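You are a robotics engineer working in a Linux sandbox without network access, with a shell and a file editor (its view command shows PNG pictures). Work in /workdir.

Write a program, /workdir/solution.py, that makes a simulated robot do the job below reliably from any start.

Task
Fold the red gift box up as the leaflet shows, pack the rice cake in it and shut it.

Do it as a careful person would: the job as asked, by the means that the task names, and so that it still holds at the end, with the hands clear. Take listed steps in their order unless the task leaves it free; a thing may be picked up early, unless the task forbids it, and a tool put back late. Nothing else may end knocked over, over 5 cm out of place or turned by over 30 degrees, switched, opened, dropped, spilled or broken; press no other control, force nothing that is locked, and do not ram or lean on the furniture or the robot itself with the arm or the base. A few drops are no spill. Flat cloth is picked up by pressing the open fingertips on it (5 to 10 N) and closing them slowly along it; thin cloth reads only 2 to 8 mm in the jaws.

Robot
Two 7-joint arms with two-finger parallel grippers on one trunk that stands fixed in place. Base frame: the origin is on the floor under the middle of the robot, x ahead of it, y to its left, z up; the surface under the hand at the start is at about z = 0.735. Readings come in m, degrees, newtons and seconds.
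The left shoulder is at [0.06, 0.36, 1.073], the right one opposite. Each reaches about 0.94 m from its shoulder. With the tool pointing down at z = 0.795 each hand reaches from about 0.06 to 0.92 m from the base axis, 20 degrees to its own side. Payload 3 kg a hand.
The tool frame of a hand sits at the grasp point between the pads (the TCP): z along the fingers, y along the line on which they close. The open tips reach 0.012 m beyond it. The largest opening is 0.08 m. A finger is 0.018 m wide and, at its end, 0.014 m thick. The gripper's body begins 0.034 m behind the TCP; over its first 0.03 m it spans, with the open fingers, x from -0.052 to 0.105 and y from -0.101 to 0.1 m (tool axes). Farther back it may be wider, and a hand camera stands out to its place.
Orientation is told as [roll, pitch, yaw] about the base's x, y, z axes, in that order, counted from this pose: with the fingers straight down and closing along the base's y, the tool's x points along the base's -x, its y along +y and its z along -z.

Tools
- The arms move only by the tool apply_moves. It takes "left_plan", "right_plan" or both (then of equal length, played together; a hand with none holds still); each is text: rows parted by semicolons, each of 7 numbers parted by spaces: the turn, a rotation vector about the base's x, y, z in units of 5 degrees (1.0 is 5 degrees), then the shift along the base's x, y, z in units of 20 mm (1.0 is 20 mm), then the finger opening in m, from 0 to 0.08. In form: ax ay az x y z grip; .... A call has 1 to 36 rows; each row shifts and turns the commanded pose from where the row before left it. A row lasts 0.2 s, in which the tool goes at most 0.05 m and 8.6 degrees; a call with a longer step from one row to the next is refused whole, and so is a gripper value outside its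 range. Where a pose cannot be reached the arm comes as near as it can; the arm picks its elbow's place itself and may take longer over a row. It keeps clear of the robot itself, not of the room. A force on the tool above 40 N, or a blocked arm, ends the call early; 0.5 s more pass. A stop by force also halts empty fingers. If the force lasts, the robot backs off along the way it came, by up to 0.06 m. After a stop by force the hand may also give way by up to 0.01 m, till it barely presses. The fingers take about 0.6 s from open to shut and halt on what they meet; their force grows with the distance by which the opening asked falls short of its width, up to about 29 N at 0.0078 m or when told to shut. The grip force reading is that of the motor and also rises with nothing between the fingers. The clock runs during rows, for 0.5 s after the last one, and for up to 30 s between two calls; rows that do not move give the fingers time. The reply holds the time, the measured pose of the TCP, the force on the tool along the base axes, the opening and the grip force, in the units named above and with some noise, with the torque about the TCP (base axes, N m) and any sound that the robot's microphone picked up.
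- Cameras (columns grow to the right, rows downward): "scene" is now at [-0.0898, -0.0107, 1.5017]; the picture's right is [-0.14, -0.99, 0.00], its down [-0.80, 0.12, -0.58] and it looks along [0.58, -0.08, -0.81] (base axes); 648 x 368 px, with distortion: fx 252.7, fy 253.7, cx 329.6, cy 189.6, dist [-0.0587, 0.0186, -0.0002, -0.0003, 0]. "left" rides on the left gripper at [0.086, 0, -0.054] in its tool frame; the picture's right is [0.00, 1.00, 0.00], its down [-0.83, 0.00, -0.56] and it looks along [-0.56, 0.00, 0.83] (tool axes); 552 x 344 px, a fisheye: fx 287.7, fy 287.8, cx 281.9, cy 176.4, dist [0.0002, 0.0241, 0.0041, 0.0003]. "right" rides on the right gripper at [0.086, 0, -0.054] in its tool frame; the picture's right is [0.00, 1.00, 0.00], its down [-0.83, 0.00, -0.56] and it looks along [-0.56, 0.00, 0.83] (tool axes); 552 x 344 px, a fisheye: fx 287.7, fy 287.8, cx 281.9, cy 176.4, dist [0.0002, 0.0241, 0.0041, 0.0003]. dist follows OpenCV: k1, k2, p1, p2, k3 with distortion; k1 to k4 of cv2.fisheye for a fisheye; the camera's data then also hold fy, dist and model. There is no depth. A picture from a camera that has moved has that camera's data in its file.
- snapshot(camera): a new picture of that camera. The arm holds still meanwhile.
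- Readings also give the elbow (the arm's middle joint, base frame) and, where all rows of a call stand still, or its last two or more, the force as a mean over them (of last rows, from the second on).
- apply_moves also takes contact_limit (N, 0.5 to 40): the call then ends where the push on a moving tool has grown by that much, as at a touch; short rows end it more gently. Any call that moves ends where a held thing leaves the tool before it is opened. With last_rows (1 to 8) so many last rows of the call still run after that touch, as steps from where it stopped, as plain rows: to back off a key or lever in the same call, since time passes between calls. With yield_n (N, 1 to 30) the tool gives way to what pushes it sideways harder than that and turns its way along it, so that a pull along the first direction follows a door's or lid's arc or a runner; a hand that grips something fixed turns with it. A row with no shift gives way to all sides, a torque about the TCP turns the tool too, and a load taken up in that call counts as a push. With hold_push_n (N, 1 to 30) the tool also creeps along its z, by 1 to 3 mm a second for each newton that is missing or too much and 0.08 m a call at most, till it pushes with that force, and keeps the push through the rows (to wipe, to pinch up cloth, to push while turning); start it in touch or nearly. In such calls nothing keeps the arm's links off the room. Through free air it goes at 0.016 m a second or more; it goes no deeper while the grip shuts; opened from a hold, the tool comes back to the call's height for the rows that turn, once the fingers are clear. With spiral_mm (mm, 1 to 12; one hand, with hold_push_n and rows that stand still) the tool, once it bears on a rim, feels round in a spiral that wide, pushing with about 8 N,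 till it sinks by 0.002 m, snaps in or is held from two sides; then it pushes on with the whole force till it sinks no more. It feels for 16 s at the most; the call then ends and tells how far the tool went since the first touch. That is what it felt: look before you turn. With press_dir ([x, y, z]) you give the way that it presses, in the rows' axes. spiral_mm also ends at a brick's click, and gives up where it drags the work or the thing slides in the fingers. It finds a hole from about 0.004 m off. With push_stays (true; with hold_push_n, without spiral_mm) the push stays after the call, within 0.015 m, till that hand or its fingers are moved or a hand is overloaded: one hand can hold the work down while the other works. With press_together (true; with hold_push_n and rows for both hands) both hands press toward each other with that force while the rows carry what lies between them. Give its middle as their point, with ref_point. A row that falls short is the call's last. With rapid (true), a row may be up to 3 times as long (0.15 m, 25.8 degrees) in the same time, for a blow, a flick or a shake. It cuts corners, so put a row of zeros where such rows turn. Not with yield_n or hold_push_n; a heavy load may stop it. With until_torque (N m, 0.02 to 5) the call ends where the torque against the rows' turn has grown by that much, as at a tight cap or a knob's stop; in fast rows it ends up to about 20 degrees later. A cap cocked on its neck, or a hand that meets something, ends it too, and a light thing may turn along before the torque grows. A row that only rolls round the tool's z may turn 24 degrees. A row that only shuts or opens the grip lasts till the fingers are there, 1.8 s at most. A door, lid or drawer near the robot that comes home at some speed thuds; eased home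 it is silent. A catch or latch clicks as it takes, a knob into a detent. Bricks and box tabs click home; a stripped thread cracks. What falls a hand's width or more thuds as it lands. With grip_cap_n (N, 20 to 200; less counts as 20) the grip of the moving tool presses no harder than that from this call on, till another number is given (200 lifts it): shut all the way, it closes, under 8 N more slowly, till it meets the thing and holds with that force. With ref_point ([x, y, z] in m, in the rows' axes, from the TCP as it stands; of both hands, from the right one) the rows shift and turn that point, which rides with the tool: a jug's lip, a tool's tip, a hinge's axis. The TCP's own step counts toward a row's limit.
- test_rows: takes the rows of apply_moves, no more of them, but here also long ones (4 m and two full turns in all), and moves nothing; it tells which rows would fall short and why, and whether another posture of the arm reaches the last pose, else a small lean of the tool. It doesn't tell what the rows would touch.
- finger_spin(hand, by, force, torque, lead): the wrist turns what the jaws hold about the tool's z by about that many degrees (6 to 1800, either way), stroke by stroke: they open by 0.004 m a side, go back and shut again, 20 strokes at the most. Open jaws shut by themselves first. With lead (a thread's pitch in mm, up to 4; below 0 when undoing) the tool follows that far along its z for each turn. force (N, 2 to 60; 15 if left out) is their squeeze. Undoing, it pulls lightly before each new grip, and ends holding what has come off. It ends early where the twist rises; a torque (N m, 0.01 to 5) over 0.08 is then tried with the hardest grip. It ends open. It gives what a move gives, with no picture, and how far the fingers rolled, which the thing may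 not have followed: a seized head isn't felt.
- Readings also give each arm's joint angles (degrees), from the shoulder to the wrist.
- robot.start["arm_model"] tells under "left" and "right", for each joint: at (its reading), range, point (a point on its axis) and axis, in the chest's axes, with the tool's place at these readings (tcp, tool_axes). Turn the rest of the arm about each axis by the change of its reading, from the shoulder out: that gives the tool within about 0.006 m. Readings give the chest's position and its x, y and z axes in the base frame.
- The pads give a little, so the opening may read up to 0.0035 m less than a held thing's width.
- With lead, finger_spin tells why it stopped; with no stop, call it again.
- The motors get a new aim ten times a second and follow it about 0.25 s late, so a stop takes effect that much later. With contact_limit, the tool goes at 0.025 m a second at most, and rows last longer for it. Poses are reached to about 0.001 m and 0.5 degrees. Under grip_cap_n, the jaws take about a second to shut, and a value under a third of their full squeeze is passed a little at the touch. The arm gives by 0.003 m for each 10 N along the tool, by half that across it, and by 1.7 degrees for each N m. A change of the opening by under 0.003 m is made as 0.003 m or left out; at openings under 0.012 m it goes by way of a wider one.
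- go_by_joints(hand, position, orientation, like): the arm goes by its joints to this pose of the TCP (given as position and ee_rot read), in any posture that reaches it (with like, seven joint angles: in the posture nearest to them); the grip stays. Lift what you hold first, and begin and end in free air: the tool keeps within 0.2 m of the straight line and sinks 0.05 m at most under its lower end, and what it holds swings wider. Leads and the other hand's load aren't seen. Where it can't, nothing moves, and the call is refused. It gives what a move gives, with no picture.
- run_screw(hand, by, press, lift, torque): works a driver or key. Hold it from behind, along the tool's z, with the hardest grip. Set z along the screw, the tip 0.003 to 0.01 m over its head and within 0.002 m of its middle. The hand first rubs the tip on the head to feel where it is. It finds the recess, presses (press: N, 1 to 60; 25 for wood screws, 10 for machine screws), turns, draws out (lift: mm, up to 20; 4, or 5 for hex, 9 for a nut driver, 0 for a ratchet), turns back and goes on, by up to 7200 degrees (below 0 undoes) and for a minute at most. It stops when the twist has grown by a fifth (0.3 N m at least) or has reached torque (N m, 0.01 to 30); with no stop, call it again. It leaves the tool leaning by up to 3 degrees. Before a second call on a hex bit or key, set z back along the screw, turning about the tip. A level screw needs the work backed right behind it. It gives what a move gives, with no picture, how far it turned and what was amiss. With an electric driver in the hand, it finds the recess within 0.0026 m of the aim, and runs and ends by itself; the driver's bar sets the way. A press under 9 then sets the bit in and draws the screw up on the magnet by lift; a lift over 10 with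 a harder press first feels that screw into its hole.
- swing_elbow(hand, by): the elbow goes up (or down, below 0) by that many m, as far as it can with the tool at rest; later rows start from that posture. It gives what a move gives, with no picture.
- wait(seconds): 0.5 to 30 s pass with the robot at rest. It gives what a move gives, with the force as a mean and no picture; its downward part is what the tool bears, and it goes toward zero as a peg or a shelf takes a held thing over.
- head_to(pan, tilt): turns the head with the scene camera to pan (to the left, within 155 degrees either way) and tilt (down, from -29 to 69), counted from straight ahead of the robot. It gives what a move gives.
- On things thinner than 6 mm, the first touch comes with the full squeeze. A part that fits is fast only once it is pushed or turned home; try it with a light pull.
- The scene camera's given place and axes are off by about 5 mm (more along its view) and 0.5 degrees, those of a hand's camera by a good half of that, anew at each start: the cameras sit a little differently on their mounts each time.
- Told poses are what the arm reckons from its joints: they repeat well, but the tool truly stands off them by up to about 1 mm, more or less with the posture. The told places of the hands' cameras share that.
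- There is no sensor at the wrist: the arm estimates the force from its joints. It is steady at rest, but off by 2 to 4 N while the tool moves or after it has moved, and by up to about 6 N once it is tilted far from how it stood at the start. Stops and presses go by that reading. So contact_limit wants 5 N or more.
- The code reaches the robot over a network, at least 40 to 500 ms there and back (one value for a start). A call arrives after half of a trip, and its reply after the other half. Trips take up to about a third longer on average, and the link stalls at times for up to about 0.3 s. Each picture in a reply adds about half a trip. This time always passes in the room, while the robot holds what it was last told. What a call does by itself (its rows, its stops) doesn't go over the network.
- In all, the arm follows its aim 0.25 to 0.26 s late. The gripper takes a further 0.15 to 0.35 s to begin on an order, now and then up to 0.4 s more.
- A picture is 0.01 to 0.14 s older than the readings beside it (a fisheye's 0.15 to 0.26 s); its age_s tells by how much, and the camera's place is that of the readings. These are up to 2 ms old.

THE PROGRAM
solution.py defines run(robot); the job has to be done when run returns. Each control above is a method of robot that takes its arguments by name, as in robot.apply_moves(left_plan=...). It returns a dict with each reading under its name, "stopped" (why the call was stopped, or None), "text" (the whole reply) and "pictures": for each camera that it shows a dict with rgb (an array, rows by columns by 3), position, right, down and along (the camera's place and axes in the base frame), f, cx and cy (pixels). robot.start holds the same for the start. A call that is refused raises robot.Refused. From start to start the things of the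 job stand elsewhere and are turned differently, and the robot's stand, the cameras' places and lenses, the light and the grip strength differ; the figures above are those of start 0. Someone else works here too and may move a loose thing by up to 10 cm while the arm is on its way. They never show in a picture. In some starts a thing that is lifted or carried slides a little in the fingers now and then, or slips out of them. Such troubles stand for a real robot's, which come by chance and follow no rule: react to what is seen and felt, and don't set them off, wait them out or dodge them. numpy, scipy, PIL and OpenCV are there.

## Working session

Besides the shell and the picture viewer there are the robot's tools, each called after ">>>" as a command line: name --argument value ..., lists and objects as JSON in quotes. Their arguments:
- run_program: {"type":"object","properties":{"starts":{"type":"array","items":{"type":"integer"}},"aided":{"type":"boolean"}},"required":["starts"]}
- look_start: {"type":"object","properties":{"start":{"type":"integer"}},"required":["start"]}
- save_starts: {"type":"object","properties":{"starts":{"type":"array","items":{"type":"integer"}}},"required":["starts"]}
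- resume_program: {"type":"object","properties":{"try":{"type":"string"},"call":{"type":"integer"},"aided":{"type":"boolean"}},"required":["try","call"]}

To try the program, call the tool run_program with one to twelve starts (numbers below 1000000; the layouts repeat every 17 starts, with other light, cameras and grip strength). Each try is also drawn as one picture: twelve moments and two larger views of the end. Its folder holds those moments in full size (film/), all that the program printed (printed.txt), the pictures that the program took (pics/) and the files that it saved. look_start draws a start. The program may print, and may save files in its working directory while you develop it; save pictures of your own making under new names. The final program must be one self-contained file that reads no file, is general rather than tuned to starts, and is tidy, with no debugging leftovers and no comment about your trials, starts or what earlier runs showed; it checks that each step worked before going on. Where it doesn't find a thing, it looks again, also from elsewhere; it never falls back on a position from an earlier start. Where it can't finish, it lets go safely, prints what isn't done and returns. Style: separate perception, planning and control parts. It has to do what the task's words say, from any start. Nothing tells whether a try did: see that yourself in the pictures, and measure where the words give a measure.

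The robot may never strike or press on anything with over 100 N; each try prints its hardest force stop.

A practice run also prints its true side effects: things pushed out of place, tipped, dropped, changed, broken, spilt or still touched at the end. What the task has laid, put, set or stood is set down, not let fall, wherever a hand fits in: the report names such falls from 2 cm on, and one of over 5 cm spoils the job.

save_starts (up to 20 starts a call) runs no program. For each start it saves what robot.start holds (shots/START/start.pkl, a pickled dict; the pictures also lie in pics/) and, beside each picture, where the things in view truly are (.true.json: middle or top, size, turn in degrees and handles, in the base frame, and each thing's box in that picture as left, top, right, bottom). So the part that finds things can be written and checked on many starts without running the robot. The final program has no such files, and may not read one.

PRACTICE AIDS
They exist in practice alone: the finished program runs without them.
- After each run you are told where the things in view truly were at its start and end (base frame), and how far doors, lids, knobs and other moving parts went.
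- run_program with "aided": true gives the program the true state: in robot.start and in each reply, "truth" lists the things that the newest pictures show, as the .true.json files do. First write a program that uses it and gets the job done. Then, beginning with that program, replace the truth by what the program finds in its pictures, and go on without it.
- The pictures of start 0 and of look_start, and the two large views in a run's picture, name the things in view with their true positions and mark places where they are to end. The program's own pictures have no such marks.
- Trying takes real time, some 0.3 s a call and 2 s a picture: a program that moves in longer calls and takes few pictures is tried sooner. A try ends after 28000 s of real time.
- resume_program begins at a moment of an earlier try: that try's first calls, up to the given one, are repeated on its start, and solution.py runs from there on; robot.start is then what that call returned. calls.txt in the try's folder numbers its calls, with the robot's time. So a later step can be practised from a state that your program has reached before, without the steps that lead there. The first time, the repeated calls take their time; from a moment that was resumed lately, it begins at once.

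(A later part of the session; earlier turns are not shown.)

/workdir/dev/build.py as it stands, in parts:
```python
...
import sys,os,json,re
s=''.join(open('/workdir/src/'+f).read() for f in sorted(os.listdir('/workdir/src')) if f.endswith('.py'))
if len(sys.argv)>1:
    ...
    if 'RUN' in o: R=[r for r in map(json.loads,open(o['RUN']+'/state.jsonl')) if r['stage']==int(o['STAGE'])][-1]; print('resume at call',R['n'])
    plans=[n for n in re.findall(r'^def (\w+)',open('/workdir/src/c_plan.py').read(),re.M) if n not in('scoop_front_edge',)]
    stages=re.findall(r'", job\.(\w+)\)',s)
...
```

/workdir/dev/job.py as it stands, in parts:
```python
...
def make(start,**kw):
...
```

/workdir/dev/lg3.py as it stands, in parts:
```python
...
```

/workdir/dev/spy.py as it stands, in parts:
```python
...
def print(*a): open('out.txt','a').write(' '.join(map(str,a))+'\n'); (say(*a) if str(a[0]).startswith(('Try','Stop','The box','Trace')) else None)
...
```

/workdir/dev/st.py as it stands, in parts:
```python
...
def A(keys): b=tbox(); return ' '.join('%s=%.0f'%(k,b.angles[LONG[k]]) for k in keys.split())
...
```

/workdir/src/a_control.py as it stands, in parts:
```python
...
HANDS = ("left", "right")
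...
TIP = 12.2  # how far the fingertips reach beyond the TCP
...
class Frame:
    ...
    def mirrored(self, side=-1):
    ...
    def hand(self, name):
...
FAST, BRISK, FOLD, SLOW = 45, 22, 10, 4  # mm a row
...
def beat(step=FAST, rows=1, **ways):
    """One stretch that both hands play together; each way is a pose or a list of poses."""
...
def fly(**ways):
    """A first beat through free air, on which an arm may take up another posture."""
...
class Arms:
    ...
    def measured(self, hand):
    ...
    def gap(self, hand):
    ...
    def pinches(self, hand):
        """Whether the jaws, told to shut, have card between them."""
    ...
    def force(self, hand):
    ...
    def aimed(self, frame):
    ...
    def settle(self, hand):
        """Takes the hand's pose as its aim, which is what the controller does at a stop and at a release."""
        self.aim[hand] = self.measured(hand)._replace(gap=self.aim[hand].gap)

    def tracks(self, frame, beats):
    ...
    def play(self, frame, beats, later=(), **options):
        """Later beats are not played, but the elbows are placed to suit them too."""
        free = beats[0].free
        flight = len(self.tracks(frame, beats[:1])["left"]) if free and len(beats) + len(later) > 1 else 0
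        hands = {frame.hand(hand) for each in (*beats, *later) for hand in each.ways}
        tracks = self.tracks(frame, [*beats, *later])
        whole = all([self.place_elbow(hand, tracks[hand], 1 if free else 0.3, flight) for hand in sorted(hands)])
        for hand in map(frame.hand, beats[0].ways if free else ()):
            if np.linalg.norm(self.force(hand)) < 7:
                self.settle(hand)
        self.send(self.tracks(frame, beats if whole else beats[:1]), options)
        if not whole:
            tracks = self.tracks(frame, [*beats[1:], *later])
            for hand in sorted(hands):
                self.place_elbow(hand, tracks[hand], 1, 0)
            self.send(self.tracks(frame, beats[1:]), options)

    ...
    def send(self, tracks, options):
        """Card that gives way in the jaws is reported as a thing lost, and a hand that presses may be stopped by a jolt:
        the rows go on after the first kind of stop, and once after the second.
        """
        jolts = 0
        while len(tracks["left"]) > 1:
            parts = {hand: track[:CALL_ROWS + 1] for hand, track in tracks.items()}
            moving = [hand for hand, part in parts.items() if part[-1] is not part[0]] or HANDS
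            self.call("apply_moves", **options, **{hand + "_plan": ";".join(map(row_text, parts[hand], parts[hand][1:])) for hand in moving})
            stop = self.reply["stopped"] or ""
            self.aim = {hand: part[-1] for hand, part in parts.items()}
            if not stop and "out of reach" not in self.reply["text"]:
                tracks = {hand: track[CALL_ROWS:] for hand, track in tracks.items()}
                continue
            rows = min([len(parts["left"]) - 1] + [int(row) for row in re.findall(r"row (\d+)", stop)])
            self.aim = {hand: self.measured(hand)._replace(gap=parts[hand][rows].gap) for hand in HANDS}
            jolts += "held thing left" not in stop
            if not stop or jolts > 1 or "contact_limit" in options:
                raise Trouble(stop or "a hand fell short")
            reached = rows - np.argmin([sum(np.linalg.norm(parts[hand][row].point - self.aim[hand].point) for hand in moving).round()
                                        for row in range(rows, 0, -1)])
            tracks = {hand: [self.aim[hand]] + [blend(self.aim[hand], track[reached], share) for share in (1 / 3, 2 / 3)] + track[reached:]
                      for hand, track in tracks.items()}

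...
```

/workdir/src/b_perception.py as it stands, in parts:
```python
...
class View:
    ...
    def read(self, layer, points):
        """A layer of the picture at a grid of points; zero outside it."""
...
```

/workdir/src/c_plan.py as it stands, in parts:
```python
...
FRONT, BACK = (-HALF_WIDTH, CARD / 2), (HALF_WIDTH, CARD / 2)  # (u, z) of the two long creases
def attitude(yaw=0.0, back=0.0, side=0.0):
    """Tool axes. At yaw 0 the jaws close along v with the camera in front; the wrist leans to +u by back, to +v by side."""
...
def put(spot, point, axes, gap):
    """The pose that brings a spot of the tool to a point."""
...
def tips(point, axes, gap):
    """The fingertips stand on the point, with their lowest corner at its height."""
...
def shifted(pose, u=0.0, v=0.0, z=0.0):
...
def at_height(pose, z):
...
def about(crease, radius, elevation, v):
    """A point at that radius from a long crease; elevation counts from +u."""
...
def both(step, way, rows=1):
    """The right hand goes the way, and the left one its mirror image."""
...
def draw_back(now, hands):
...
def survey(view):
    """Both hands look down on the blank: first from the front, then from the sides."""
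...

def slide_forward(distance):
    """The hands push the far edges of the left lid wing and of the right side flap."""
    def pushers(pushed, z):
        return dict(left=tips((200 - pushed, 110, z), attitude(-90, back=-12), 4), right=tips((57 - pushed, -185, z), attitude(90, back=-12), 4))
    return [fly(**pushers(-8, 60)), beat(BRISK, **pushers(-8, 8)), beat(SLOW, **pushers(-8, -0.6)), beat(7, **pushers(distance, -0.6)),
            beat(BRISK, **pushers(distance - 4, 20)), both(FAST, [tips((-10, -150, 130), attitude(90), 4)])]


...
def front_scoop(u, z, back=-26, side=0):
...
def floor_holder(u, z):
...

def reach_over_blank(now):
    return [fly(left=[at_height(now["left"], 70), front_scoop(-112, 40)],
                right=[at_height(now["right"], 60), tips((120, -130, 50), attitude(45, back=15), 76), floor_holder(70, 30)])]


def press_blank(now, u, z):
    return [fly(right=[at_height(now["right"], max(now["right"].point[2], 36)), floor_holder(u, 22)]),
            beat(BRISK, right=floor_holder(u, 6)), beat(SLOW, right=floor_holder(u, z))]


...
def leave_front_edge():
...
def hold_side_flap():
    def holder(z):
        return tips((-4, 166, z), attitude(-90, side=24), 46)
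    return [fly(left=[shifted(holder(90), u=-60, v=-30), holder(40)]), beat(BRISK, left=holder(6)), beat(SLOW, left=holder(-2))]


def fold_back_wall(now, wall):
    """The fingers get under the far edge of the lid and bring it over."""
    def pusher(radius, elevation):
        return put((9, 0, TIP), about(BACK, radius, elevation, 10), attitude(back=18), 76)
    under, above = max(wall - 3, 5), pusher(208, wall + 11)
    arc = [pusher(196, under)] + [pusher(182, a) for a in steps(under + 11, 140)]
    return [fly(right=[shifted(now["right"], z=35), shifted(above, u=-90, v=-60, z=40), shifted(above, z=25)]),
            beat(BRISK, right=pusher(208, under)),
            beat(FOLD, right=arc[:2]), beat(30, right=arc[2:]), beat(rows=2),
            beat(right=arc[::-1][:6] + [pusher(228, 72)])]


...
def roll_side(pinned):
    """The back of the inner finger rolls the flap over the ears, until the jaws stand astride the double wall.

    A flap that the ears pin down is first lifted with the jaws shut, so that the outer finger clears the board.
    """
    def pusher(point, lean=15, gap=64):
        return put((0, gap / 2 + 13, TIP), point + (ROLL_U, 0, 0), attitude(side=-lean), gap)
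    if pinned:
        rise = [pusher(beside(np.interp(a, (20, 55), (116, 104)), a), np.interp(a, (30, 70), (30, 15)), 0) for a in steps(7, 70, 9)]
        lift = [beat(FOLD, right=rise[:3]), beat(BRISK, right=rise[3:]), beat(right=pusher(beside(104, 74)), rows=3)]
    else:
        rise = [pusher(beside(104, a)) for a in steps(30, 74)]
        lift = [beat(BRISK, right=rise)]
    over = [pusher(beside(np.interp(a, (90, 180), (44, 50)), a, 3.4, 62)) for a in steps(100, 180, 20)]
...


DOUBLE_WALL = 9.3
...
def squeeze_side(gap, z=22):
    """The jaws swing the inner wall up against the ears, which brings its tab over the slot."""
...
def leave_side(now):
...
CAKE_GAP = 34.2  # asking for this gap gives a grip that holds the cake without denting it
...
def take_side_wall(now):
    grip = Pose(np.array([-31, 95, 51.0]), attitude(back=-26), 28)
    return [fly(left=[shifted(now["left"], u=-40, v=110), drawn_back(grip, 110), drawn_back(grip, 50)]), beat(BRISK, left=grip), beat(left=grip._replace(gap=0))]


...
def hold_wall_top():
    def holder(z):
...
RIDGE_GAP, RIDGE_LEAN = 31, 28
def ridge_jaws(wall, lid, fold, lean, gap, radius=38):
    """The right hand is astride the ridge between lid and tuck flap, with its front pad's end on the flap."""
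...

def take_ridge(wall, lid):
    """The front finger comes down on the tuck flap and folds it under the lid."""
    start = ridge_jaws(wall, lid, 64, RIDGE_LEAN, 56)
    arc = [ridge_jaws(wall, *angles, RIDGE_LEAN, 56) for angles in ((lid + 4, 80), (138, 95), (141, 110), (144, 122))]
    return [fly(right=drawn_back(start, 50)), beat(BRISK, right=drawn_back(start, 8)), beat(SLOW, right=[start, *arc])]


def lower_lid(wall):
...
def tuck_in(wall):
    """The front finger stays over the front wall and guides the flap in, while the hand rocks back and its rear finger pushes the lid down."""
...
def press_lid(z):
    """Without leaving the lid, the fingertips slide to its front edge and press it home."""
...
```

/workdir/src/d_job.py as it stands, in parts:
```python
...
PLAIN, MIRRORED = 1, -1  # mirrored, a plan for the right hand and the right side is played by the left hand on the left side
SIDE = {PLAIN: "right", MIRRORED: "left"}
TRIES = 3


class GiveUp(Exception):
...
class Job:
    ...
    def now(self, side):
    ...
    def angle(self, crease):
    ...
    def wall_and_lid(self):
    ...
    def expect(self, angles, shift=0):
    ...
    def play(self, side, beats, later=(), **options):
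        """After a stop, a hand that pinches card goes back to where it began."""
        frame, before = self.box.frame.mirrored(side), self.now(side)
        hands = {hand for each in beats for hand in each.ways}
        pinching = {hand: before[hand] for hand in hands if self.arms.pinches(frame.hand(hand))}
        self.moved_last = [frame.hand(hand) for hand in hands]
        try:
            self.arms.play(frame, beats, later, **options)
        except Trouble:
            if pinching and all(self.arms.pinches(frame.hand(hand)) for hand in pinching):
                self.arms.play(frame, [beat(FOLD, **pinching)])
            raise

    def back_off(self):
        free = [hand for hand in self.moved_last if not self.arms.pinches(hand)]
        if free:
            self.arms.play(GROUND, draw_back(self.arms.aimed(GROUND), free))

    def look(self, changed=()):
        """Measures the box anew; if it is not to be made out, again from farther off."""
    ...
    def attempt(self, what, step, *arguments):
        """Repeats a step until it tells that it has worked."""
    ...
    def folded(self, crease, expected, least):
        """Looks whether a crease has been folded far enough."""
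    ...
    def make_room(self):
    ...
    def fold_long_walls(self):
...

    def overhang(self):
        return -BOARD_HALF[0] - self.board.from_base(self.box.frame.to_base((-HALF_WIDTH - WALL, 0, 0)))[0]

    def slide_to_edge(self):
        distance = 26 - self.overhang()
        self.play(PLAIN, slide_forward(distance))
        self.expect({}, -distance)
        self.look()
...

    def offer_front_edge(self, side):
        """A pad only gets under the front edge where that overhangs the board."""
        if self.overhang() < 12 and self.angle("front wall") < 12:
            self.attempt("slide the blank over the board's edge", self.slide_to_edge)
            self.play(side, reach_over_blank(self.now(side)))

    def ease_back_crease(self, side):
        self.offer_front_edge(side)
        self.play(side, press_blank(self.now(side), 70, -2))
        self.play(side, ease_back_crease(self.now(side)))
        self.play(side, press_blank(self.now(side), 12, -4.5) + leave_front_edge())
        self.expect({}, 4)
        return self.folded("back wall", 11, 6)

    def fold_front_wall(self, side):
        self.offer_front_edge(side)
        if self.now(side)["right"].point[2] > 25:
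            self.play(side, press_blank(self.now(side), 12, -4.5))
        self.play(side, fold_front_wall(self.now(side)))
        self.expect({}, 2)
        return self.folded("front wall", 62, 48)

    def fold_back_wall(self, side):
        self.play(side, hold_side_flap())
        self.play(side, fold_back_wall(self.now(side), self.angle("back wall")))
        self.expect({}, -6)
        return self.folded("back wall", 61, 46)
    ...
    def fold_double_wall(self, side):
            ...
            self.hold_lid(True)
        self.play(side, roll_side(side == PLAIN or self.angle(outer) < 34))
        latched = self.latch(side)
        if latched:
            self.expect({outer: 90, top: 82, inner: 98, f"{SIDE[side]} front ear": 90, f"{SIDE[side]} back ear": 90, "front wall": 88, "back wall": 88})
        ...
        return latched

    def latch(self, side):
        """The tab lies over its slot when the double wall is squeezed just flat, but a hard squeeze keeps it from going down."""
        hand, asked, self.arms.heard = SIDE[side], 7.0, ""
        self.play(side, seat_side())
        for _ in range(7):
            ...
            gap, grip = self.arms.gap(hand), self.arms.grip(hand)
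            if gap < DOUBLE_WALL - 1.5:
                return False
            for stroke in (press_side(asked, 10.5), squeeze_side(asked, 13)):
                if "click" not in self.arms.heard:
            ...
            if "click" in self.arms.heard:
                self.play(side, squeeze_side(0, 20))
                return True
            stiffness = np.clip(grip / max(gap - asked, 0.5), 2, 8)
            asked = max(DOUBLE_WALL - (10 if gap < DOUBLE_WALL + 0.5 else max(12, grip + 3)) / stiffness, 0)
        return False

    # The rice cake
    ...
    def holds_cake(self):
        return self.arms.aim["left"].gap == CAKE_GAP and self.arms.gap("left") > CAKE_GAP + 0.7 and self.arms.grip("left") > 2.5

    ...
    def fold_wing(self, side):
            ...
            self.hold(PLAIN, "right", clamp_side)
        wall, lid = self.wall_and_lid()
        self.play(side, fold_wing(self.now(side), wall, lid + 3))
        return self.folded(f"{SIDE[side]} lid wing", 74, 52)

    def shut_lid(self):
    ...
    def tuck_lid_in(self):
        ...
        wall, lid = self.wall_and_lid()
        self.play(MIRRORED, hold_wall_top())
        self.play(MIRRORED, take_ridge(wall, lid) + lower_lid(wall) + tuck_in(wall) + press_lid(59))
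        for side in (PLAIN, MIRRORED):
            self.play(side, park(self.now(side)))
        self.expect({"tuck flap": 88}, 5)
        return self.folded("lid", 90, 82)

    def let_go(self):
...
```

```bash
cd /workdir; for s in 2 4 6 9 10 11 12 13; do echo -n "$s: "; grep -h "^[0-9]* \(ease_back\|fold_front_wall\|fold_back_wall\|slide_f\)" runs/036_start$s/out.txt | sed 's/^[0-9]* \([a-z]*_[a-z]*\)[a-z_~]* t=[0-9]* /\1 /; s/g[0-9.]*\/[0-9]*//g; s/HOP//g; s/\. */ /g' | tr '\n' ';' | cut -c1-330; echo; done; grep -c "force on the tool" runs/036_start*/out.txt | tr '\n' ' '; grep -h "force on the tool" runs/036_start{2,4,6,9,10,11,12,13,14}/out.txt | grep -v "take_side\|^Trying" | cut -c1-200
```

```text
2: slide_forward d[-48 -6 ] y-1 t0 |  | l[ 2 -0 -2 ]  r[ 0 0 -0 ]  ;ease_back d[2 2 ] y0 t2 | B=2 | l[ 2 -1 0 ]  r[ 1 -3 21 ]  ;fold_front d[4 2 ] y-1 t0 | F=65 | l[ 1 0 -0 ]  r[-2 -4 34 ]  ;fold_back d[-7 0 ] y-1 t0 | B=62 | l[-2 1 18 ]  r[-0 0 -0 ]  ;

4: slide_forward d[-46 -5 ] y-1 t0 |  | l[ 2 -2 0 ]  r[-1 -0 -0 ]  ;ease_back d[2 2 ] y-1 t2 | B=2 | l[3 1 2 ]  r[-4 1 22 ]  ;fold_front d[3 2 ] y-1 t0 | F=65 | l[ 3 2 -0 ]  r[-3 -1 34 ]  ;fold_back d[-5 -0 ] y-1 t0 | B=62 | l[ 1 5 18 ]  r[ 1 1 -0 ]  ;

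6: slide_forward d[-45 -6 ] y-1 t0 |  | l[-0 0 -0 ]  r[-0 -0 -0 ]  ;ease_back d[ 2 -1 ] y0 t2 | B=2 | l[1 2 5 ]  r[-2 -0 20 ]  ;fold_front d[ 4 -0 ] y-0 t0 | F=65 | l[1 1 0 ]  r[-3 1 28 ]  ;fold_back d[-6 -1 ] y-1 t0 | B=61 | l[-5 3 21 ]  r[-0 1 -0 ]  ;

9: slide_forward d[-47 -5 ] y-1 t0 |  | l[-2 -1 -1 ]  r[ 0 -2 -1 ]  ;ease_back d[3 1 ] y-0 t2 | B=2 | l[-1 -1 3 ]  r[-3 -2 23 ]  ;fold_front d[3 1 ] y-1 t0 | F=64 | l[ 0 -2 0 ]  r[-3 -4 33 ]  ;fold_back d[-1 1 ] y-2 t0 | B=62 Lid=3 | l[-4 2 19 ]  r[1 1 0 ]  ;

10: slide_forward d[-46 -4 ] y-2 t0 |  | l[2 1 1 ]  r[-1 1 -1 ]  ;ease_back d[3 2 ] y-1 t2 | B=2 | l[ 2 -2 2 ]  r[-6 -2 22 ]  ;fold_front d[ 4 -0 ] y-1 t0 | F=64 | l[ 0 -2 -1 ]  r[-7 -1 31 ]  ;fold_back d[-7 -1 ] y-2 t0 | B=60 Lid=4 | l[-5 2 20 ]  r[-4 2 -2 ]  ;

11: slide_forward d[-45 -6 ] y-2 t0 |  | l[ 2 -1 0 ]  r[ 1 0 -1 ]  ;ease_back d[2 2 ] y-1 t2 | B=2 | l[ 3 -1 3 ]  r[-1 -1 23 ]  ;fold_front d[ 3 -0 ] y-1 t0 | F=64 | l[ 0 0 -1 ]  r[-1 -0 33 ]  ;fold_back d[-6 -2 ] y-1 t0 | B=62 | l[-6 1 17 ]  r[1 1 1 ]  ;

12: slide_forward d[-47 -4 ] y-1 t0 |  | l[ 2 1 -0 ]  r[ 1 1 -1 ]  ;ease_back d[3 2 ] y-0 t2 | B=2 | l[ 3 -1 1 ]  r[-3 -1 25 ]  ;fold_front d[3 1 ] y-1 t0 | F=65 | l[ 4 -0 2 ]  r[-4 -1 32 ]  ;fold_back d[-7 -1 ] y-2 t0 | B=62 | l[-3 2 19 ]  r[-2 0 0 ]  ;

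13: slide_forward d[-47 -7 ] y-2 t0 |  | l[-1 -1 1 ]  r[-2 -0 -0 ]  ;ease_back d[ 1 -2 ] y-0 t2 | B=2 | l[-1 -2 -0 ]  r[-5 -3 23 ]  ;fold_front d[ 3 -2 ] y-1 t0 | F=64 | l[-1 -1 -1 ]  r[-4 -4 34 ]  ;fold_back d[-4 -3 ] y-1 t0 | B=64 | l[-5 1 20 ]  r[-1 0 -1 ]  ;

runs/036_start0/out.txt:4 runs/036_start10/out.txt:0 runs/036_start11/out.txt:5 runs/036_start12/out.txt:0 runs/036_start13/out.txt:2 runs/036_start14/out.txt:0 runs/036_start15/out.txt:0 runs/036_start2/out.txt:2 runs/036_start4/out.txt:1 runs/036_start6/out.txt:2 runs/036_start7/out.txt:1 runs/036_start9/out.txt:2 32 hold_side_flap t=62 d[-1. -0.] y-0 t0 |  | l[ 2.  1. 18.] g45.8/0 r[1. 0. 2.] g75.9/0 HOP STOP stopped (right hand): the force on the tool passed its limit at 40 N (the readings are from after the 
40 take_front_wall t=83 d[-1.  0.] y-0 t0 | F=62 | l[ 2. -0.  1.] g2.9/41 r[ 1. -0.  1.] g76.2/0 HOP STOP stopped in row 11 (left hand): the force on the tool passed its limit at 40 N (the readings ar
32 hold_side_flap t=60 d[-2.  1.] y0 t0 |  | l[ 2.  1. 19.] g46.2/0 r[ 0. -2. 33.] g76.4/0 STOP stopped in row 11 (left hand): the force on the tool passed its limit at 40 N (the readings are from aft
31 hold_side_flap t=53 d[3. 1.] y-1 t0 |  | l[-0. -1. 18.] g46.2/0 r[-3. -2. 37.] g76.0/0 HOP STOP stopped in row 11 (left hand): the force on the tool passed its limit at 40 N (the readings are from 
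```

```bash
cd /workdir; python3 dev/lg3.py runs/036_start4 31 32 F,B | cut -c1-200; python3 dev/lg3.py runs/036_start9 29 31 F,B| cut -c1-200; python3 dev/lg3.py runs/036_start2 38 40 F,B| cut -c1-200; python3 - <<'EOF'
import json
for s,n in ((4,31),(9,30),(2,39)):
    for r in map(json.loads,open('/workdir/runs/036_start%d/log.jsonl'%s)):
        if r['n']==n and r['call']=='apply_moves':
            rows=r['args']['left_plan'].split(';'); print(s,len(rows),[' '.join('%.0f'%(float(x)*k) for x,k in zip(q.split(),(5,5,5,20,20,20,1000))) for q in rows[7:]]); print(r['stopped'][:400])
EOF
```

```text
31 apply d[0. 0.] y0.0 F=65 B=11 l[ -2. 171.  18.] g46.2/0 f[ 1.  0. -1.] r[ 18. -98.  18.] g76.4/0 f[0. 1. 3.] stopped in row 11 (left hand): the force
32 apply d[-1.  0.] y0.0 F=65 B=11 l[ -1. 170.  18.] g46.2/0 f[ 2.  1. 19.] r[ 19. -98.  18.] g76.4/0 f[ 0. -2. 33.] 
29 swing d[0. 0.] y0.0 F=64 B=11 l[-90.  18.  83.] g24.3/0 f[ 0. -3. -1.] r[ 18. -97.  18.] g76.0/0 f[-3. -4. 32.] 
30 apply d[1. 0.] y0.0 F=64 B=11 l[ -9. 169.  18.] g46.2/0 f[-0. -2.  0.] r[ 17. -97.  18.] g76.0/0 f[1. 0. 3.] stopped in row 11 (left hand): the force
31 apply d[0. 0.] y0.0 F=64 B=11 l[ -9. 169.  18.] g46.2/0 f[-0. -1. 18.] r[ 18. -97.  18.] g76.0/0 f[-3. -2. 37.] 
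38 swing d[0. 0.] y0.0 F=65 B=61 l[ -1. 171.  17.] g45.8/0 f[ 0.  0. 18.] r[136.  13. 226.] g76.2/0 f[ 1. -0.  1.] 
39 apply d[2. 1.] y0.0 F=65 B=61 l[-62.  70.  25.] g29.9/0 f[ 2. -1.  1.] r[  60. -220.  212.] g76.2/0 f[ 1. -0.  1.] stopped in row 11 (left hand): the force
40 apply d[1. 1.] y0.0 F=62 B=60 l[-61.  70.  30.] g2.9/41 f[ 2. -0.  1.] r[  61. -220.  212.] g76.2/0 f[ 1. -0.  1.] 
4 11 ['0 0 0 0 0 -17 46', '0 0 0 0 0 -17 46', '0 0 0 0 0 -4 46', '0 0 0 0 0 -4 46']
stopped in row 11 (left hand): the force on the tool passed its limit at 40 N (the readings are from after the stop); the commanded pose is now the measured one
9 11 ['0 0 0 0 0 -17 46', '0 0 0 0 0 -17 46', '0 0 0 0 0 -4 46', '0 0 0 0 0 -4 46']
stopped in row 11 (left hand): the force on the tool passed its limit at 40 N (the readings are from after the stop); the commanded pose is now the measured one
2 12 ['0 0 0 8 -1 -15 30', '0 0 0 8 -1 -15 30', '0 0 0 8 -1 -15 30', '0 0 0 8 -1 -15 30', '0 0 0 0 0 0 0']
stopped in row 11 (left hand): the force on the tool passed its limit at 40 N (the readings are from after the stop); the commanded pose is now the measured one
```

```bash
cd /workdir; python3 - <<'EOF'
import json,glob,numpy as np
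for run in sorted(glob.glob('/workdir/runs/036_*')):
    prev=None
    for r in map(json.loads,open(run+'/log.jsonl')):
        if r['call']=='swing_elbow':
            h=r['args']['hand']; f0=np.linalg.norm(prev[h+'_force']); f1=np.linalg.norm(r[h+'_force']); d=(np.array(r[h+'_position'])-prev[h+'_position'])*1000
            if f0>5 or f1>5 or np.abs(d).max()>1.5: print(run[-7:],r['n'],h,'%.0f'%(r['args']['by']*1000),'F %.0f->%.0f'%(f0,f1),d.round(1),'grip %.0f'%r[h+'_grip_force'])
        if 'left_force' in r: prev=r
EOF
```

```text
start13 31 right -32 F 34->38 [0.3 0.1 0. ] grip 0
_start2 38 left -80 F 18->18 [ 1.  -0.9 -0.1] grip 0
_start4 38 left -36 F 19->18 [ 0.3 -0.2  0.1] grip 0
_start7 51 left 35 F 20->19 [ 0.  -0.1  0. ] grip 0
_start7 60 left -6 F 2->1 [ 0.1 -1.6  0. ] grip 0
```

```bash
cd /workdir; cat dev/x3.py; for r in 039 040 042 043 044 045; do echo == $r; cat runs/${r}_start14/out.txt 2>/dev/null | cut -c1-170 | head -14; done; grep -h "lift_cake" runs/036_start*/out.txt | sed 's/.*| l/l/' | cut -c1-30 | tr '\n' ';'
```

```text
V=VARIANT
def run(robot):
    out=[]
    def rd(r): out.append('%.1f/%.1f%s'%(r['left_finger_gap']*1000,r['left_grip_force'],'!' if r['stopped'] else ''))
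    def go(g,**k): return robot.apply_moves(left_plan='0 0 0 0 0 0 %g'%(g/1000),**k)
    for v in V:
        go(v[0],grip_cap_n=v[2]); rd(go(v[1])); rd(robot.wait(seconds=0.5)); rd(robot.wait(seconds=0.8)); out.append('%s|'%(v,))
    go(72); print('X',' '.join(out))
== 039
== 040
== 042
== 043
== 044
== 045
l[-0.  0. -3.] g36.4/7 r[ 1. -;l[-0. -1. -2.] g36.1/7 r[0. 1.;l[ 1. -1. -4.] g36.4/6 r[0. 1.;l[ 1. -2. -3.] g36.6/9 r[ 3. -;l[ 2. -2.  0.] g35.7/7 r[-0.  ;l[-1. -0. -3.] g36.2/8 r[ 0.  ;l[-0. -0. -1.] g34.2/0 r[-1. -;l[ 0. -0. -3.] g34.4/2 r[ 1. -;l[-1.  1. -4.] g33.8/1 r[ 1.  ;l[ 2. -0. -2.] g35.6/9 r[1. 0.;l[ 2.  1. -2.] g35.9/8 r[-1. -;l[ 0. -0. -3.] g36.1/7 r[-0. -;l[-0. -0. -4.] g36.1/9 r[ 0. -;l[-1.  1. -5.] g35.5/8 r[-0.  ;
```

```bash
cd /workdir; for r in 037 039 040 042 043 044 045; do echo == $r; tail -n 6 runs/${r}_start14/printed.txt | cut -c1-600; done; for r in runs/041*; do echo == $r; tail -n 3 $r/printed.txt | cut -c1-400; done; cat solution.py | tail -25; grep -h -A1 "astride" runs/036_start14/out.txt | head -0; awk '/astride/{p=1} p' runs/036_start14/out.txt | cut -c1-150 | head -30
```

```text
== 037
== 039
X 31.4/33.2 32.3/9.8 32.1/1.5 (72, 32, 200)| 31.2/2.9! 31.2/3.1 31.2/3.1 (72, 32, 200)| 26.8/18.0! 32.3/2.7 32.3/2.2 (72, 32, 200)| 32.5/2.2! 32.5/1.4 32.5/1.8 (72, 33, 200)| 26.8/14.1! 33.1/1.6 33.1/1.0 (72, 33, 200)|
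== 040
X 34.8/9.8 35.0/2.4 34.8/1.9 (60, 34.5, 20)| 28.7/15.0! 33.8/0.9 34.4/1.2 (60, 34.5, 20)|
== 042
X 30.6/14.4! 36.9/2.1 36.9/1.4 (72, 36.7, 200)| 35.7/2.1! 35.7/2.2 35.7/2.2 (72, 36.7, 200)| 35.2/2.6! 35.0/3.0 35.0/2.2 (66, 36.7, 200)| 35.3/2.7! 35.3/2.4 35.3/2.5 (60, 36.7, 200)| 36.7/1.6! 36.7/1.3 36.7/1.7 (72, 36.7, 200)| 36.1/1.8 36.1/1.8 36.1/2.0 (66, 36, 200)| 30.2/14.9! 36.1/0.8 36.1/1.6 (72, 36, 200)|
== 043
X 35.9/7.9 35.3/8.7 35.3/9.1 | 33.8/9.9! 33.8/9.3 33.8/9.7 | 35.3/5.5 35.2/6.0 35.2/5.4 |
== 044
X 80.0/0.1@16.8 34.4/8.3!@18.9 34.4/8.1@20.2 | 80.0/0.1@23.2 35.0/6.0@24.9 35.0/6.6@26.2 | 79.6/0.0@29.3 35.2/2.1!@31.6 35.3/11.4@32.9 | 80.0/0.1@36.1 33.4/3.2@37.6 33.3/2.9@38.9 | 80.0/0.1@41.9 34.0/3.6!@43.5 33.8/2.2@44.9 | 80.0/0.1@48.1 33.4/2.9!@49.6 33.3/2.2@50.9 | 80.0/0.1@53.9 34.6/2.2!@56.2 34.6/1.6@57.5 |
== 045
X 45.2/0.0@21.5 z0.7718 yaw-131 ['fingers rolled: -30.0', 'strokes: 1'] 45.2/0.1@22.8 z0.7718 yaw-131 45.2/0.2@24.9 z0.7718 yaw-131 | 39.0/0.0@36.1 z0.7734 yaw-31 ['fingers rolled: -100.0', 'strokes: 2'] 39.0/0.1@37.4 z0.7733 yaw-31 39.0/0.0@39.6 z0.7733 yaw-31 |
== runs/041_start10
X 39.4/2.6[-3,5,t0] 39.4/3.1[-4,10,t16] 39.3/2.5[-3,12,t14] | 38.1/1.9![-2,5,t0] 38.1/1.6[-3,11,t15] 37.1/0.6[-2,25,t0] | 35.6/4.4[-3,5,t0] 35.6/4.1[-3,6,t0] |
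== runs/041_start14
X 38.8/3.0[-3,5,t0] 39.0/3.2[-4,9,t15] 38.8/3.2[-3,11,t14] | 35.9/7.9![-3,5,t1] 35.9/8.0[-4,5,t1] 35.9/7.8[-4,5,t1] | 34.4/2.0![-2,5,t1] 34.4/2.2[-2,13,t12] |
== runs/041_start31
X 39.1/5.1[-4,5,t0] 39.1/4.2[-4,8,t16] 38.0/0.1![-11,29,t0] | 38.3/5.0[-3,1,t1] 38.3/5.2[-3,3,t10] 38.3/4.9[-3,3,t10] | 36.5/9.0[-3,5,t1] 36.5/9.1[-4,5,t1] |
== runs/041_start4
X 38.9/3.7[-3,5,t0] 38.9/3.3[-3,11,t16] 38.1/0.0![83,35,t0] | 38.1/4.3[-3,5,t0] 38.1/4.1[-3,7,t9] 38.1/4.0[-3,7,t9] | 35.9/7.9[-3,5,t0] 35.9/8.0[-3,5,t0] |
== runs/041_start48
X 38.9/3.5[-3,4,t0] 38.9/3.3[-3,9,t16] 38.9/4.1[-4,9,t16] | 38.1/4.4[-3,5,t0] 38.1/4.7[-3,9,t14] 38.1/3.7[-3,10,t16] | 36.1/7.8[-4,5,t0] 36.1/8.2[-3,6,t0] |
def run(robot):
    out=[]
    def rd(r): out.append('%.1f/%.1f%s@%.1f z%.4f yaw%.0f'%(r['left_finger_gap']*1000,r['left_grip_force'],'!' if r['stopped'] else '',r['time_s'],r['left_position'][2],r['left_ee_rot'][2]))
    def go(g,t=0,**k): return robot.apply_moves(left_plan='0 0 0 0 0 0 %g'%(g/1000),**k)
    for by in (-30,-100):
        go(60); r=robot.finger_spin(hand='left',by=by,force=7,lead=-1); rd(r); out.append(str([l for l in r['text'].split('\n') if not l.startswith(('left_','right_','chest','head','time','left j','right j'))])); rd(robot.wait(seconds=0.6)); rd(robot.wait(seconds=1.5)); out.append('|')
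    go(72); print('X',' '.join(out))
138 astride_cake t=276 d[-0.  0.] y-0 t0 |  | l[-2.  1.  0.] g72.0/0 r[-0. -0.  1.] g40.5/0 
    cake 141 [549. 181. 765.] t0 err [-1. -0. -0.  3.] 
143 lift_cake t=280 d[-0. -1.] y-0 t0 |  | l[-0. -0. -1.] g34.2/0 r[-1. -0.  1.] g40.5/0 STOP stopped in row 3 (left hand): the held thing left the to
144 set_cake_down t=284 d[-0.  0.] y-0 t0 |  | l[-1.  0. -1.] g59.7/0 r[-0.  1.  1.] g40.5/0 
Trying to pick the rice cake up: it has not worked yet.
145 over_cake t=286 d[-0.  0.] y-0 t0 |  | l[-1.  1.  0.] g71.6/0 r[-0.  0.  1.] g40.5/0 
    cake 148 [552. 181. 765.] t0 err [ 0.  1. -2.  1.] 
149 over_cake t=288 d[-0.  0.] y-0 t0 |  | l[-1. -0.  0.] g71.6/0 r[ 0. -0. -0.] g40.5/0 
    cake 152 [552. 181. 765.] t0 err [-2.  1. -2.  1.] 
153 over_cake t=291 d[-0.  0.] y-0 t0 |  | l[-1. -0.  0.] g71.6/0 r[ 1. -0. -0.] g40.5/0 
154 astride_cake t=293 d[-0.  0.] y-0 t0 |  | l[-0.  0.  1.] g71.6/0 r[ 1. -0. -0.] g40.5/0 
    cake 157 [552. 181. 765.] t0 err [-4.  0. -0.  2.] 
159 lift_cake t=298 d[-0.  0.] y-0 t0 |  | l[ 0. -0. -3.] g34.4/2 r[ 1. -0. -0.] g40.5/0 STOP stopped in row 2 (left hand): the held thing left the to
160 set_cake_down t=302 d[-0.  0.] y-0 t0 |  | l[-1. -1. -2.] g59.7/0 r[-0.  0. -1.] g40.5/0 
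Trying to pick the rice cake up: it has not worked yet.
161 over_cake t=304 d[-0.  0.] y-0 t0 |  | l[-1. -1. -0.] g71.6/0 r[-1.  1. -2.] g40.5/0 
    cake 164 [558. 185. 765.] t0 err [-1.  1. -2. -0.] 
165 over_cake t=306 d[-0.  0.] y-0 t0 |  | l[-0. -0. -0.] g71.6/0 r[ 0.  0. -2.] g40.5/0 
    cake 168 [558. 185. 765.] t0 err [-2.  1. -2.  1.] 
169 over_cake t=308 d[-0.  0.] y-0 t0 |  | l[-1. -1.  1.] g71.6/0 r[ 0.  0. -2.] g40.5/0 
170 astride_cake t=310 d[-0.  0.] y-0 t0 |  | l[-1.  0.  0.] g71.6/0 r[ 1.  0. -2.] g40.5/0 
    cake 173 [558. 185. 765.] t0 err None ASSIST
175 lift_cake t=315 d[-0.  0.] y-0 t0 |  | l[-1.  1. -4.] g33.8/1 r[ 1.  1. -1.] g40.5/0 STOP stopped in row 3 (left hand): the held thing left the to
176 set_cake_down t=319 d[-0.  0.] y-0 t0 |  | l[ 0. -0. -2.] g60.4/0 r[ 1.  1. -1.] g40.5/0 
Trying to pick the rice cake up: it has not worked yet.
Stopped: could not pick the rice cake up. Not done: packing the rice cake, lid wings and tuck flap, shutting the lid.
177  t=320 d[-0.  0.] y-0 t0 |  | l[ 0.  0. -2.] g60.4/0 r[ 1.  1. -1.] g40.5/0 
178 draw_back t=321 d[-0.  0.] y-0 t0 |  | l[-0.  1. -1.] g60.4/0 r[-1.  2. -1.] g40.5/0 
179 draw_back t=323 d[-0.  0.] y-0 t0 |  | l[-1.  1. -1.] g60.4/0 r[ 0.  2. -2.] g40.5/0 
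```

```bash
cd /workdir
python3 - <<'EOF'
import re
def sub(f,a,b):
    s=open('/workdir/src/'+f).read(); assert s.count(a)==1,(f,a,s.count(a)); open('/workdir/src/'+f,'w').write(s.replace(a,b))
# control
sub('a_control.py','''        """Takes the hand's pose as its aim, which is what the controller does at a stop and at a release."""
        self.aim[hand] = self.measured(hand)._replace(gap=self.aim[hand].gap)
''','''        """Takes the pose of a hand that bears no load as its aim, since the controller's own aim drifts at stops and releases."""
        if np.linalg.norm(self.force(hand)) < 7:
            self.aim[hand] = self.measured(hand)._replace(gap=self.aim[hand].gap)
''')
sub('a_control.py','''            if np.linalg.norm(self.force(hand)) < 7:
                self.settle(hand)
''','''            self.settle(hand)
''')
sub('a_control.py','''the rows go on after the first kind of stop, and once after the second.''','''the rows go on after the first kind of stop, and twice after the second.''')
sub('a_control.py','jolts > 1','jolts > 2')
# plans
sub('c_plan.py','''def slide_forward(distance):
    """The hands push the far edges of the left lid wing and of the right side flap."""
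    def pushers(pushed, z):
        return dict(left=tips((200 - pushed, 110, z), attitude(-90, back=-12), 4), right=tips((57 - pushed, -185, z), attitude(90, back=-12), 4))
    return [fly(**pushers(-8, 60)), beat(BRISK, **pushers(-8, 8)), beat(SLOW, **pushers(-8, -0.6)), beat(7, **pushers(distance, -0.6)),
            beat(BRISK, **pushers(distance - 4, 20)), both(FAST, [tips((-10, -150, 130), attitude(90), 4)])]
''','''def slide_forward(distance, far):
    """The hands push the far edges of the lid wings; if the blank lies far off, the right hand takes the side flap instead."""
    def pushers(pushed, z):
        u, v = (57, -185) if far else (200, -110)
        return dict(left=tips((200 - pushed, 110, z), attitude(-90, back=-12), 4), right=tips((u - pushed, v, z), attitude(90, back=-12), 4))
    return [fly(**pushers(-8, 60)), beat(BRISK, **pushers(-8, 8)), beat(SLOW, **pushers(-8, -0.6)), beat(7, **pushers(distance, -0.6)),
            beat(BRISK, **pushers(distance - 4, 20)), both(FAST, [tips((40, -165, 150), attitude(90), 76)])]
''')
sub('c_plan.py','''def reach_over_blank(now):
    return [fly(left=[at_height(now["left"], 70), front_scoop(-112, 40)],
                right=[at_height(now["right"], 60), tips((120, -130, 50), attitude(45, back=15), 76), floor_holder(70, 30)])]


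def press_blank(now, u, z):
    return [fly(right=[at_height(now["right"], max(now["right"].point[2], 36)), floor_holder(u, 22)]),
            beat(BRISK, right=floor_holder(u, 6)), beat(SLOW, right=floor_holder(u, z))]
''','''def touch_blank(now, u):
    return [fly(right=[at_height(now["right"], max(now["right"].point[2], 36)), floor_holder(u, 26)]),
            beat(BRISK, right=floor_holder(u, 11)), beat(SLOW, right=floor_holder(u, -1))]


def bear_down(now, hand, depth):
    return [beat(SLOW, **{hand: shifted(now[hand], z=-depth)})]
''')
sub('c_plan.py','''beat(BRISK, left=holder(6)), beat(SLOW, left=holder(-2))]''','''beat(BRISK, left=holder(11)), beat(3, left=holder(-1))]''')
sub('c_plan.py','''def fold_back_wall(now, wall):
    """The fingers get under the far edge of the lid and bring it over."""
    def pusher(radius, elevation):
        return put((9, 0, TIP), about(BACK, radius, elevation, 10), attitude(back=18), 76)
''','''def fold_back_wall(now, wall, far):
    """The fingers get under the far edge of the lid and bring it over; if that lies far off, they keep to their own side."""
    def pusher(radius, elevation):
        return put((9, 0, TIP), about(BACK, radius, elevation, -32 if far else 10), attitude(back=18), 40 if far else 76)
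''')
sub('c_plan.py','np.interp(a, (20, 55), (116, 104))','np.interp(a, (20, 55), (114, 103))')
sub('c_plan.py','np.array([-31, 95, 51.0]), attitude(back=-26), 28','np.array([-25, 95, 54.0]), attitude(back=-32), 28')
sub('c_plan.py','''    """The front finger comes down on the tuck flap and folds it under the lid."""
    start = ridge_jaws(wall, lid, 64, RIDGE_LEAN, 56)
    arc = [ridge_jaws(wall, *angles, RIDGE_LEAN, 56) for angles in ((lid + 4, 80), (138, 95), (141, 110), (144, 122))]
''','''    """The front finger comes down on the tuck flap and folds it under the lid, which stays up until the flap's edge has passed the front wall."""
    start = ridge_jaws(wall, lid, fold, RIDGE_LEAN, 56, 40)
    arc = [ridge_jaws(wall, *angles, RIDGE_LEAN, 56, 40) for angles in ((lid, 80), (134, 95), (138, 110), (143, 122))]
''')
sub('c_plan.py','def take_ridge(wall, lid):','def take_ridge(wall, lid, fold):')
# job
sub('d_job.py','''        """After a stop, a hand that pinches card goes back to where it began."""
        frame, before = self.box.frame.mirrored(side), self.now(side)
        hands = {hand for each in beats for hand in each.ways}
        pinching = {hand: before[hand] for hand in hands if self.arms.pinches(frame.hand(hand))}
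        self.moved_last = [frame.hand(hand) for hand in hands]
        try:
            self.arms.play(frame, beats, later, **options)
        except Trouble:
            if pinching and all(self.arms.pinches(frame.hand(hand)) for hand in pinching):
                self.arms.play(frame, [beat(FOLD, **pinching)])
            raise

    def back_off(self):
        free = [hand for hand in self.moved_last if not self.arms.pinches(hand)]
        if free:
            self.arms.play(GROUND, draw_back(self.arms.aimed(GROUND), free))
''','''        """After a stop, a hand that holds the box goes back to where it began."""
        frame, before = self.box.frame.mirrored(side), self.now(side)
        hands = {hand for each in beats for hand in each.ways}
        pinching = {hand for hand in hands if self.arms.pinches(frame.hand(hand))}
        self.moved_last = [frame.hand(hand) for hand in hands]
        try:
            self.arms.play(frame, beats, later, **options)
        except Trouble:
            holders = {hand: before[hand] for hand in HANDS if hand not in hands or hand in pinching and self.arms.pinches(frame.hand(hand))}
            if holders:
                self.arms.play(frame, [beat(FOLD, **holders)])
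            raise

    def bear_down(self, side, hand, force):
        """A hand that touches the card sinks or rises until it presses with about that force."""
        missing = force - self.arms.force(self.box.frame.mirrored(side).hand(hand))[2]
        if abs(missing) > 3:
            self.play(side, bear_down(self.now(side), hand, np.clip(missing / ARM_STIFFNESS, -3, 3.5)))

    def back_off(self):
        free = [hand for hand in self.moved_last if not self.arms.pinches(hand)]
        if free:
            with contextlib.suppress(Trouble):
                self.arms.play(GROUND, draw_back(self.arms.aimed(GROUND), free))
''')
sub('d_job.py','TRIES = 3\n','TRIES = 3\nARM_STIFFNESS = 4.5  # N for each mm\n')
sub('d_job.py','''        self.play(PLAIN, slide_forward(distance))
''','''        self.play(PLAIN, slide_forward(distance, self.lies_far()))
''')
sub('d_job.py','''    def overhang(self):''','''    def lies_far(self):
        return self.box.frame.origin[0] > 520

    def overhang(self):''')
sub('d_job.py','''    def offer_front_edge(self, side):
        """A pad only gets under the front edge where that overhangs the board."""
        if self.overhang() < 12 and self.angle("front wall") < 12:
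            self.attempt("slide the blank over the board's edge", self.slide_to_edge)
            self.play(side, reach_over_blank(self.now(side)))

    def ease_back_crease(self, side):
        self.offer_front_edge(side)
        self.play(side, press_blank(self.now(side), 70, -2))
        self.play(side, ease_back_crease(self.now(side)))
        self.play(side, press_blank(self.now(side), 12, -4.5) + leave_front_edge())
        self.expect({}, 4)
        return self.folded("back wall", 11, 6)

    def fold_front_wall(self, side):
        self.offer_front_edge(side)
        if self.now(side)["right"].point[2] > 25:
            self.play(side, press_blank(self.now(side), 12, -4.5))
        self.play(side, fold_front_wall(self.now(side)))
        self.expect({}, 2)
        return self.folded("front wall", 62, 48)

    def fold_back_wall(self, side):
        self.play(side, hold_side_flap())
        self.play(side, fold_back_wall(self.now(side), self.angle("back wall")))
''','''    def offer_front_edge(self):
        """A pad only gets under the front edge where that overhangs the board."""
        if self.overhang() < 12 and self.angle("front wall") < 12:
            self.attempt("slide the blank over the board's edge", self.slide_to_edge)

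    def press_blank(self, side, u, force):
        self.play(side, touch_blank(self.now(side), u))
        self.bear_down(side, "right", force)

    def ease_back_crease(self, side):
        self.offer_front_edge()
        self.press_blank(side, 70, 22)
        self.play(side, ease_back_crease(self.now(side)))
        self.press_blank(side, 12, 27)
        self.play(side, leave_front_edge())
        self.expect({"front wall": 0}, 3)
        return self.folded("back wall", 11, 6)

    def fold_front_wall(self, side):
        self.offer_front_edge()
        if self.now(side)["right"].point[2] > 25:
            self.press_blank(side, 12, 27)
        self.play(side, fold_front_wall(self.now(side)))
        self.expect({"back wall": 11}, 2)
        return self.folded("front wall", 64, 48)

    def fold_back_wall(self, side):
        self.play(side, hold_side_flap())
        self.bear_down(side, "left", 18)
        self.play(side, fold_back_wall(self.now(side), max(self.angle("back wall"), 11), self.lies_far()))
''')
sub('d_job.py','''        self.play(side, roll_side(side == PLAIN or self.angle(outer) < 34))
        latched = self.latch(side)
        if latched:''','''        self.arms.heard = ""
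        with contextlib.suppress(Trouble):
            self.play(side, roll_side(side == PLAIN or self.angle(outer) < 34))
            self.latch(side)
        latched = "click" in self.arms.heard
        if latched:''')
sub('d_job.py','''        hand, asked, self.arms.heard = SIDE[side], 7.0, ""
''','''        hand, asked = SIDE[side], 7.0
''')
sub('d_job.py','''            if gap < DOUBLE_WALL - 1.5:
                return False
''','''            if gap < DOUBLE_WALL - 1.5:
                return
''')
sub('d_job.py','''                self.play(side, squeeze_side(0, 20))
                return True
''','''                self.play(side, squeeze_side(0, 20))
                return
''')
sub('d_job.py','''/ stiffness, 0)
        return False
''','''/ stiffness, 0)
''')
sub('d_job.py','''CAKE_GAP and self.arms.gap("left") > CAKE_GAP + 0.7 and self.arms''','''CAKE_GAP and self.arms''')
sub('d_job.py','''        wall, lid = self.wall_and_lid()
        self.play(MIRRORED, hold_wall_top())
        self.play(MIRRORED, take_ridge(wall, lid) + lower_lid(wall) + tuck_in(wall) + press_lid(59))
''','''        self.play(MIRRORED, hold_wall_top())
        if self.angle("lid") < 40:
            self.expect({"lid": 41}, 3)
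        self.look()
        wall, lid = self.wall_and_lid()
        self.play(MIRRORED, take_ridge(wall, lid, min(self.angle("tuck flap"), 64)) + lower_lid(wall) + tuck_in(wall) + press_lid(59))
''')
EOF
export OMP_NUM_THREADS=1 OPENBLAS_NUM_THREADS=1
cat > dev/t4.py <<'EOF'
"""first phase only"""
exec(open('/workdir/dev/st.py').read())
for s in map(int,[a for a in sys.argv[1:] if a[0]!='-']):
    j=Job(make(s,seed=s)); mind={}
    t0=M.track
    def tk():
        t0()
        for h in HANDS:
            q=np.degrees(M.q[h][3]); k=h[0]; mind[k]=(min(mind.get(k,(999,0))[0],q),max(mind.get(k,(0,0))[1],q))
    M.track=tk
    try: j.make_room(); j.fold_long_walls()
    except (GiveUp,Trouble) as e: print(e)
    print(s,A('F B Lid'),{k:np.array(v) for k,v in mind.items()},FLAGS,flush=True)
EOF
(python3 dev/t4.py 0 15 7 3 4 2 > /tmp/a.txt 2>&1 &); python3 dev/t4.py 16 5 8 14 10 1; sleep 8; cat /tmp/a.txt
```

```text
16 F=65 B=62 Lid=3 {'l': array([ 94., 150.]), 'r': array([ 65., 149.])} []
5 F=65 B=62 Lid=3 {'l': array([ 87., 144.]), 'r': array([ 79., 153.])} []
8 F=65 B=62 Lid=3 {'l': array([ 82., 141.]), 'r': array([ 95., 161.])} []
14 F=65 B=62 Lid=3 {'l': array([110., 160.]), 'r': array([ 96., 164.])} []
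10 F=65 B=62 Lid=3 {'l': array([103., 154.]), 'r': array([101., 163.])} []
1 F=65 B=62 Lid=3 {'l': array([100., 154.]), 'r': array([ 87., 156.])} []
0 F=65 B=62 Lid=3 {'l': array([ 92., 145.]), 'r': array([102., 163.])} []
15 F=65 B=62 Lid=3 {'l': array([107., 154.]), 'r': array([104., 166.])} []
7 F=65 B=63 Lid=3 {'l': array([ 68., 134.]), 'r': array([ 63., 149.])} []
3 F=65 B=62 Lid=3 {'l': array([ 83., 137.]), 'r': array([ 99., 162.])} []
4 F=65 B=62 Lid=3 {'l': array([ 99., 152.]), 'r': array([100., 162.])} []
2 F=65 B=62 Lid=3 {'l': array([117., 167.]), 'r': array([ 94., 162.])} []
```

```bash
cd /workdir; sed -n 44,50p dev/model.py | cut -c1-260; grep -n "s\.O\b\|s\.yaw\|cake" dev/model.py | cut -c1-220 | head -20
```

```text
    def __init__(s,start=0,mu=0.45,my=1.5,seed=0,noise=0.0,arms=True,imp="0.95 0.99",heavy=3,ref=0.005,muf=float(__import__('os').environ.get('MUF',1.0))):
        s.rng=np.random.default_rng(seed); s.noise=noise; s.use_arms=arms
        D=pickle.load(open('/workdir/shots/%d/start.pkl'%start,'rb')); th={}
        for c in ('scene','left','right'):
            for t in json.load(open('/workdir/shots/%d/pics/000_%s.true.json'%(start,c)))['things']: th[t['name']]=t
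        b=th['red gift box']; s.O=np.array([*b['centre'][:2],0.744]); s.yaw=b['yaw']+90; ck=th['rice cake']
        s.P=P=panels(); s.mesh={}
49:        b=th['red gift box']; s.O=np.array([*b['centre'][:2],0.744]); s.yaw=b['yaw']+90; ck=th['rice cake']
56:            else: x='<body gravcomp="GC" name="floor" pos="%s" euler="0 0 %g"><freejoint/>'%(V(s.O+[0,0,0.0014]),s.yaw)
75:        X+='<body name="env" pos="%s" euler="0 0 %g">'%(V(s.O),s.yaw)+''.join('<geom name="%s" type="mesh" mesh="%s" contype="5" conaffinity="0" priority="1"/>'%(k,mesh(k,v)) for k,v in st.items())+'</body>'
76:        cake=[(x,23*k*np.cos(a),20.5*k*np.sin(a)) for x,k in ((-71,.55),(-62,1),(62,1),(71,.55)) for a in (np.arange(12)+.5)*np.pi/6]
77:        X+='<body name="cake" pos="%s" euler="0 0 %g"><freejoint/><geom name="cake" type="mesh" mesh="%s" mass="0.28" contype="1" conaffinity="1"/><geom name="core" type="mesh" mesh="%s" mass="0.001" contype="4" conaf
130:                if 'board' in (a,b) and (a in s.P or b in s.P or 'cake' in (a,b)) or (a,b)==('cake','table'): continue
160:            B=Rot.from_euler('z',s.yaw,degrees=True).as_matrix()
162:                L=(pts-s.O)@B; e=np.clip((L[:,0]-.267)*.585+L[:,2]*.811,0,.327)
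217:        for b,n,o in (('floor','red gift box',-90),('cake','rice cake',0)):
228:        a,e=np.radians([az+s.yaw,el]); f=np.array([np.cos(a)*np.cos(e),np.sin(a)*np.cos(e),-np.sin(e)]); r=np.array([np.sin(a),-np.cos(a),0]); dn=np.cross(f,r)
229:        C=s.d.body('floor').xpos+Rot.from_euler('z',s.yaw,degrees=True).apply(c); im=np.full((H,W,3),235,np.uint8); zb=np.full((H,W),9.,np.float32); idb=np.zeros((H,W),np.int16)
231:            col=(60,60,220) if k in s.P else (60,170,60) if k=='cake' else (140,190,220) if k=='board' else (90,110,150) if k=='table' else (240,240,240) if k=='leaf' else (70,70,70) if k[1:4] in('pad','tip','bla','c
```

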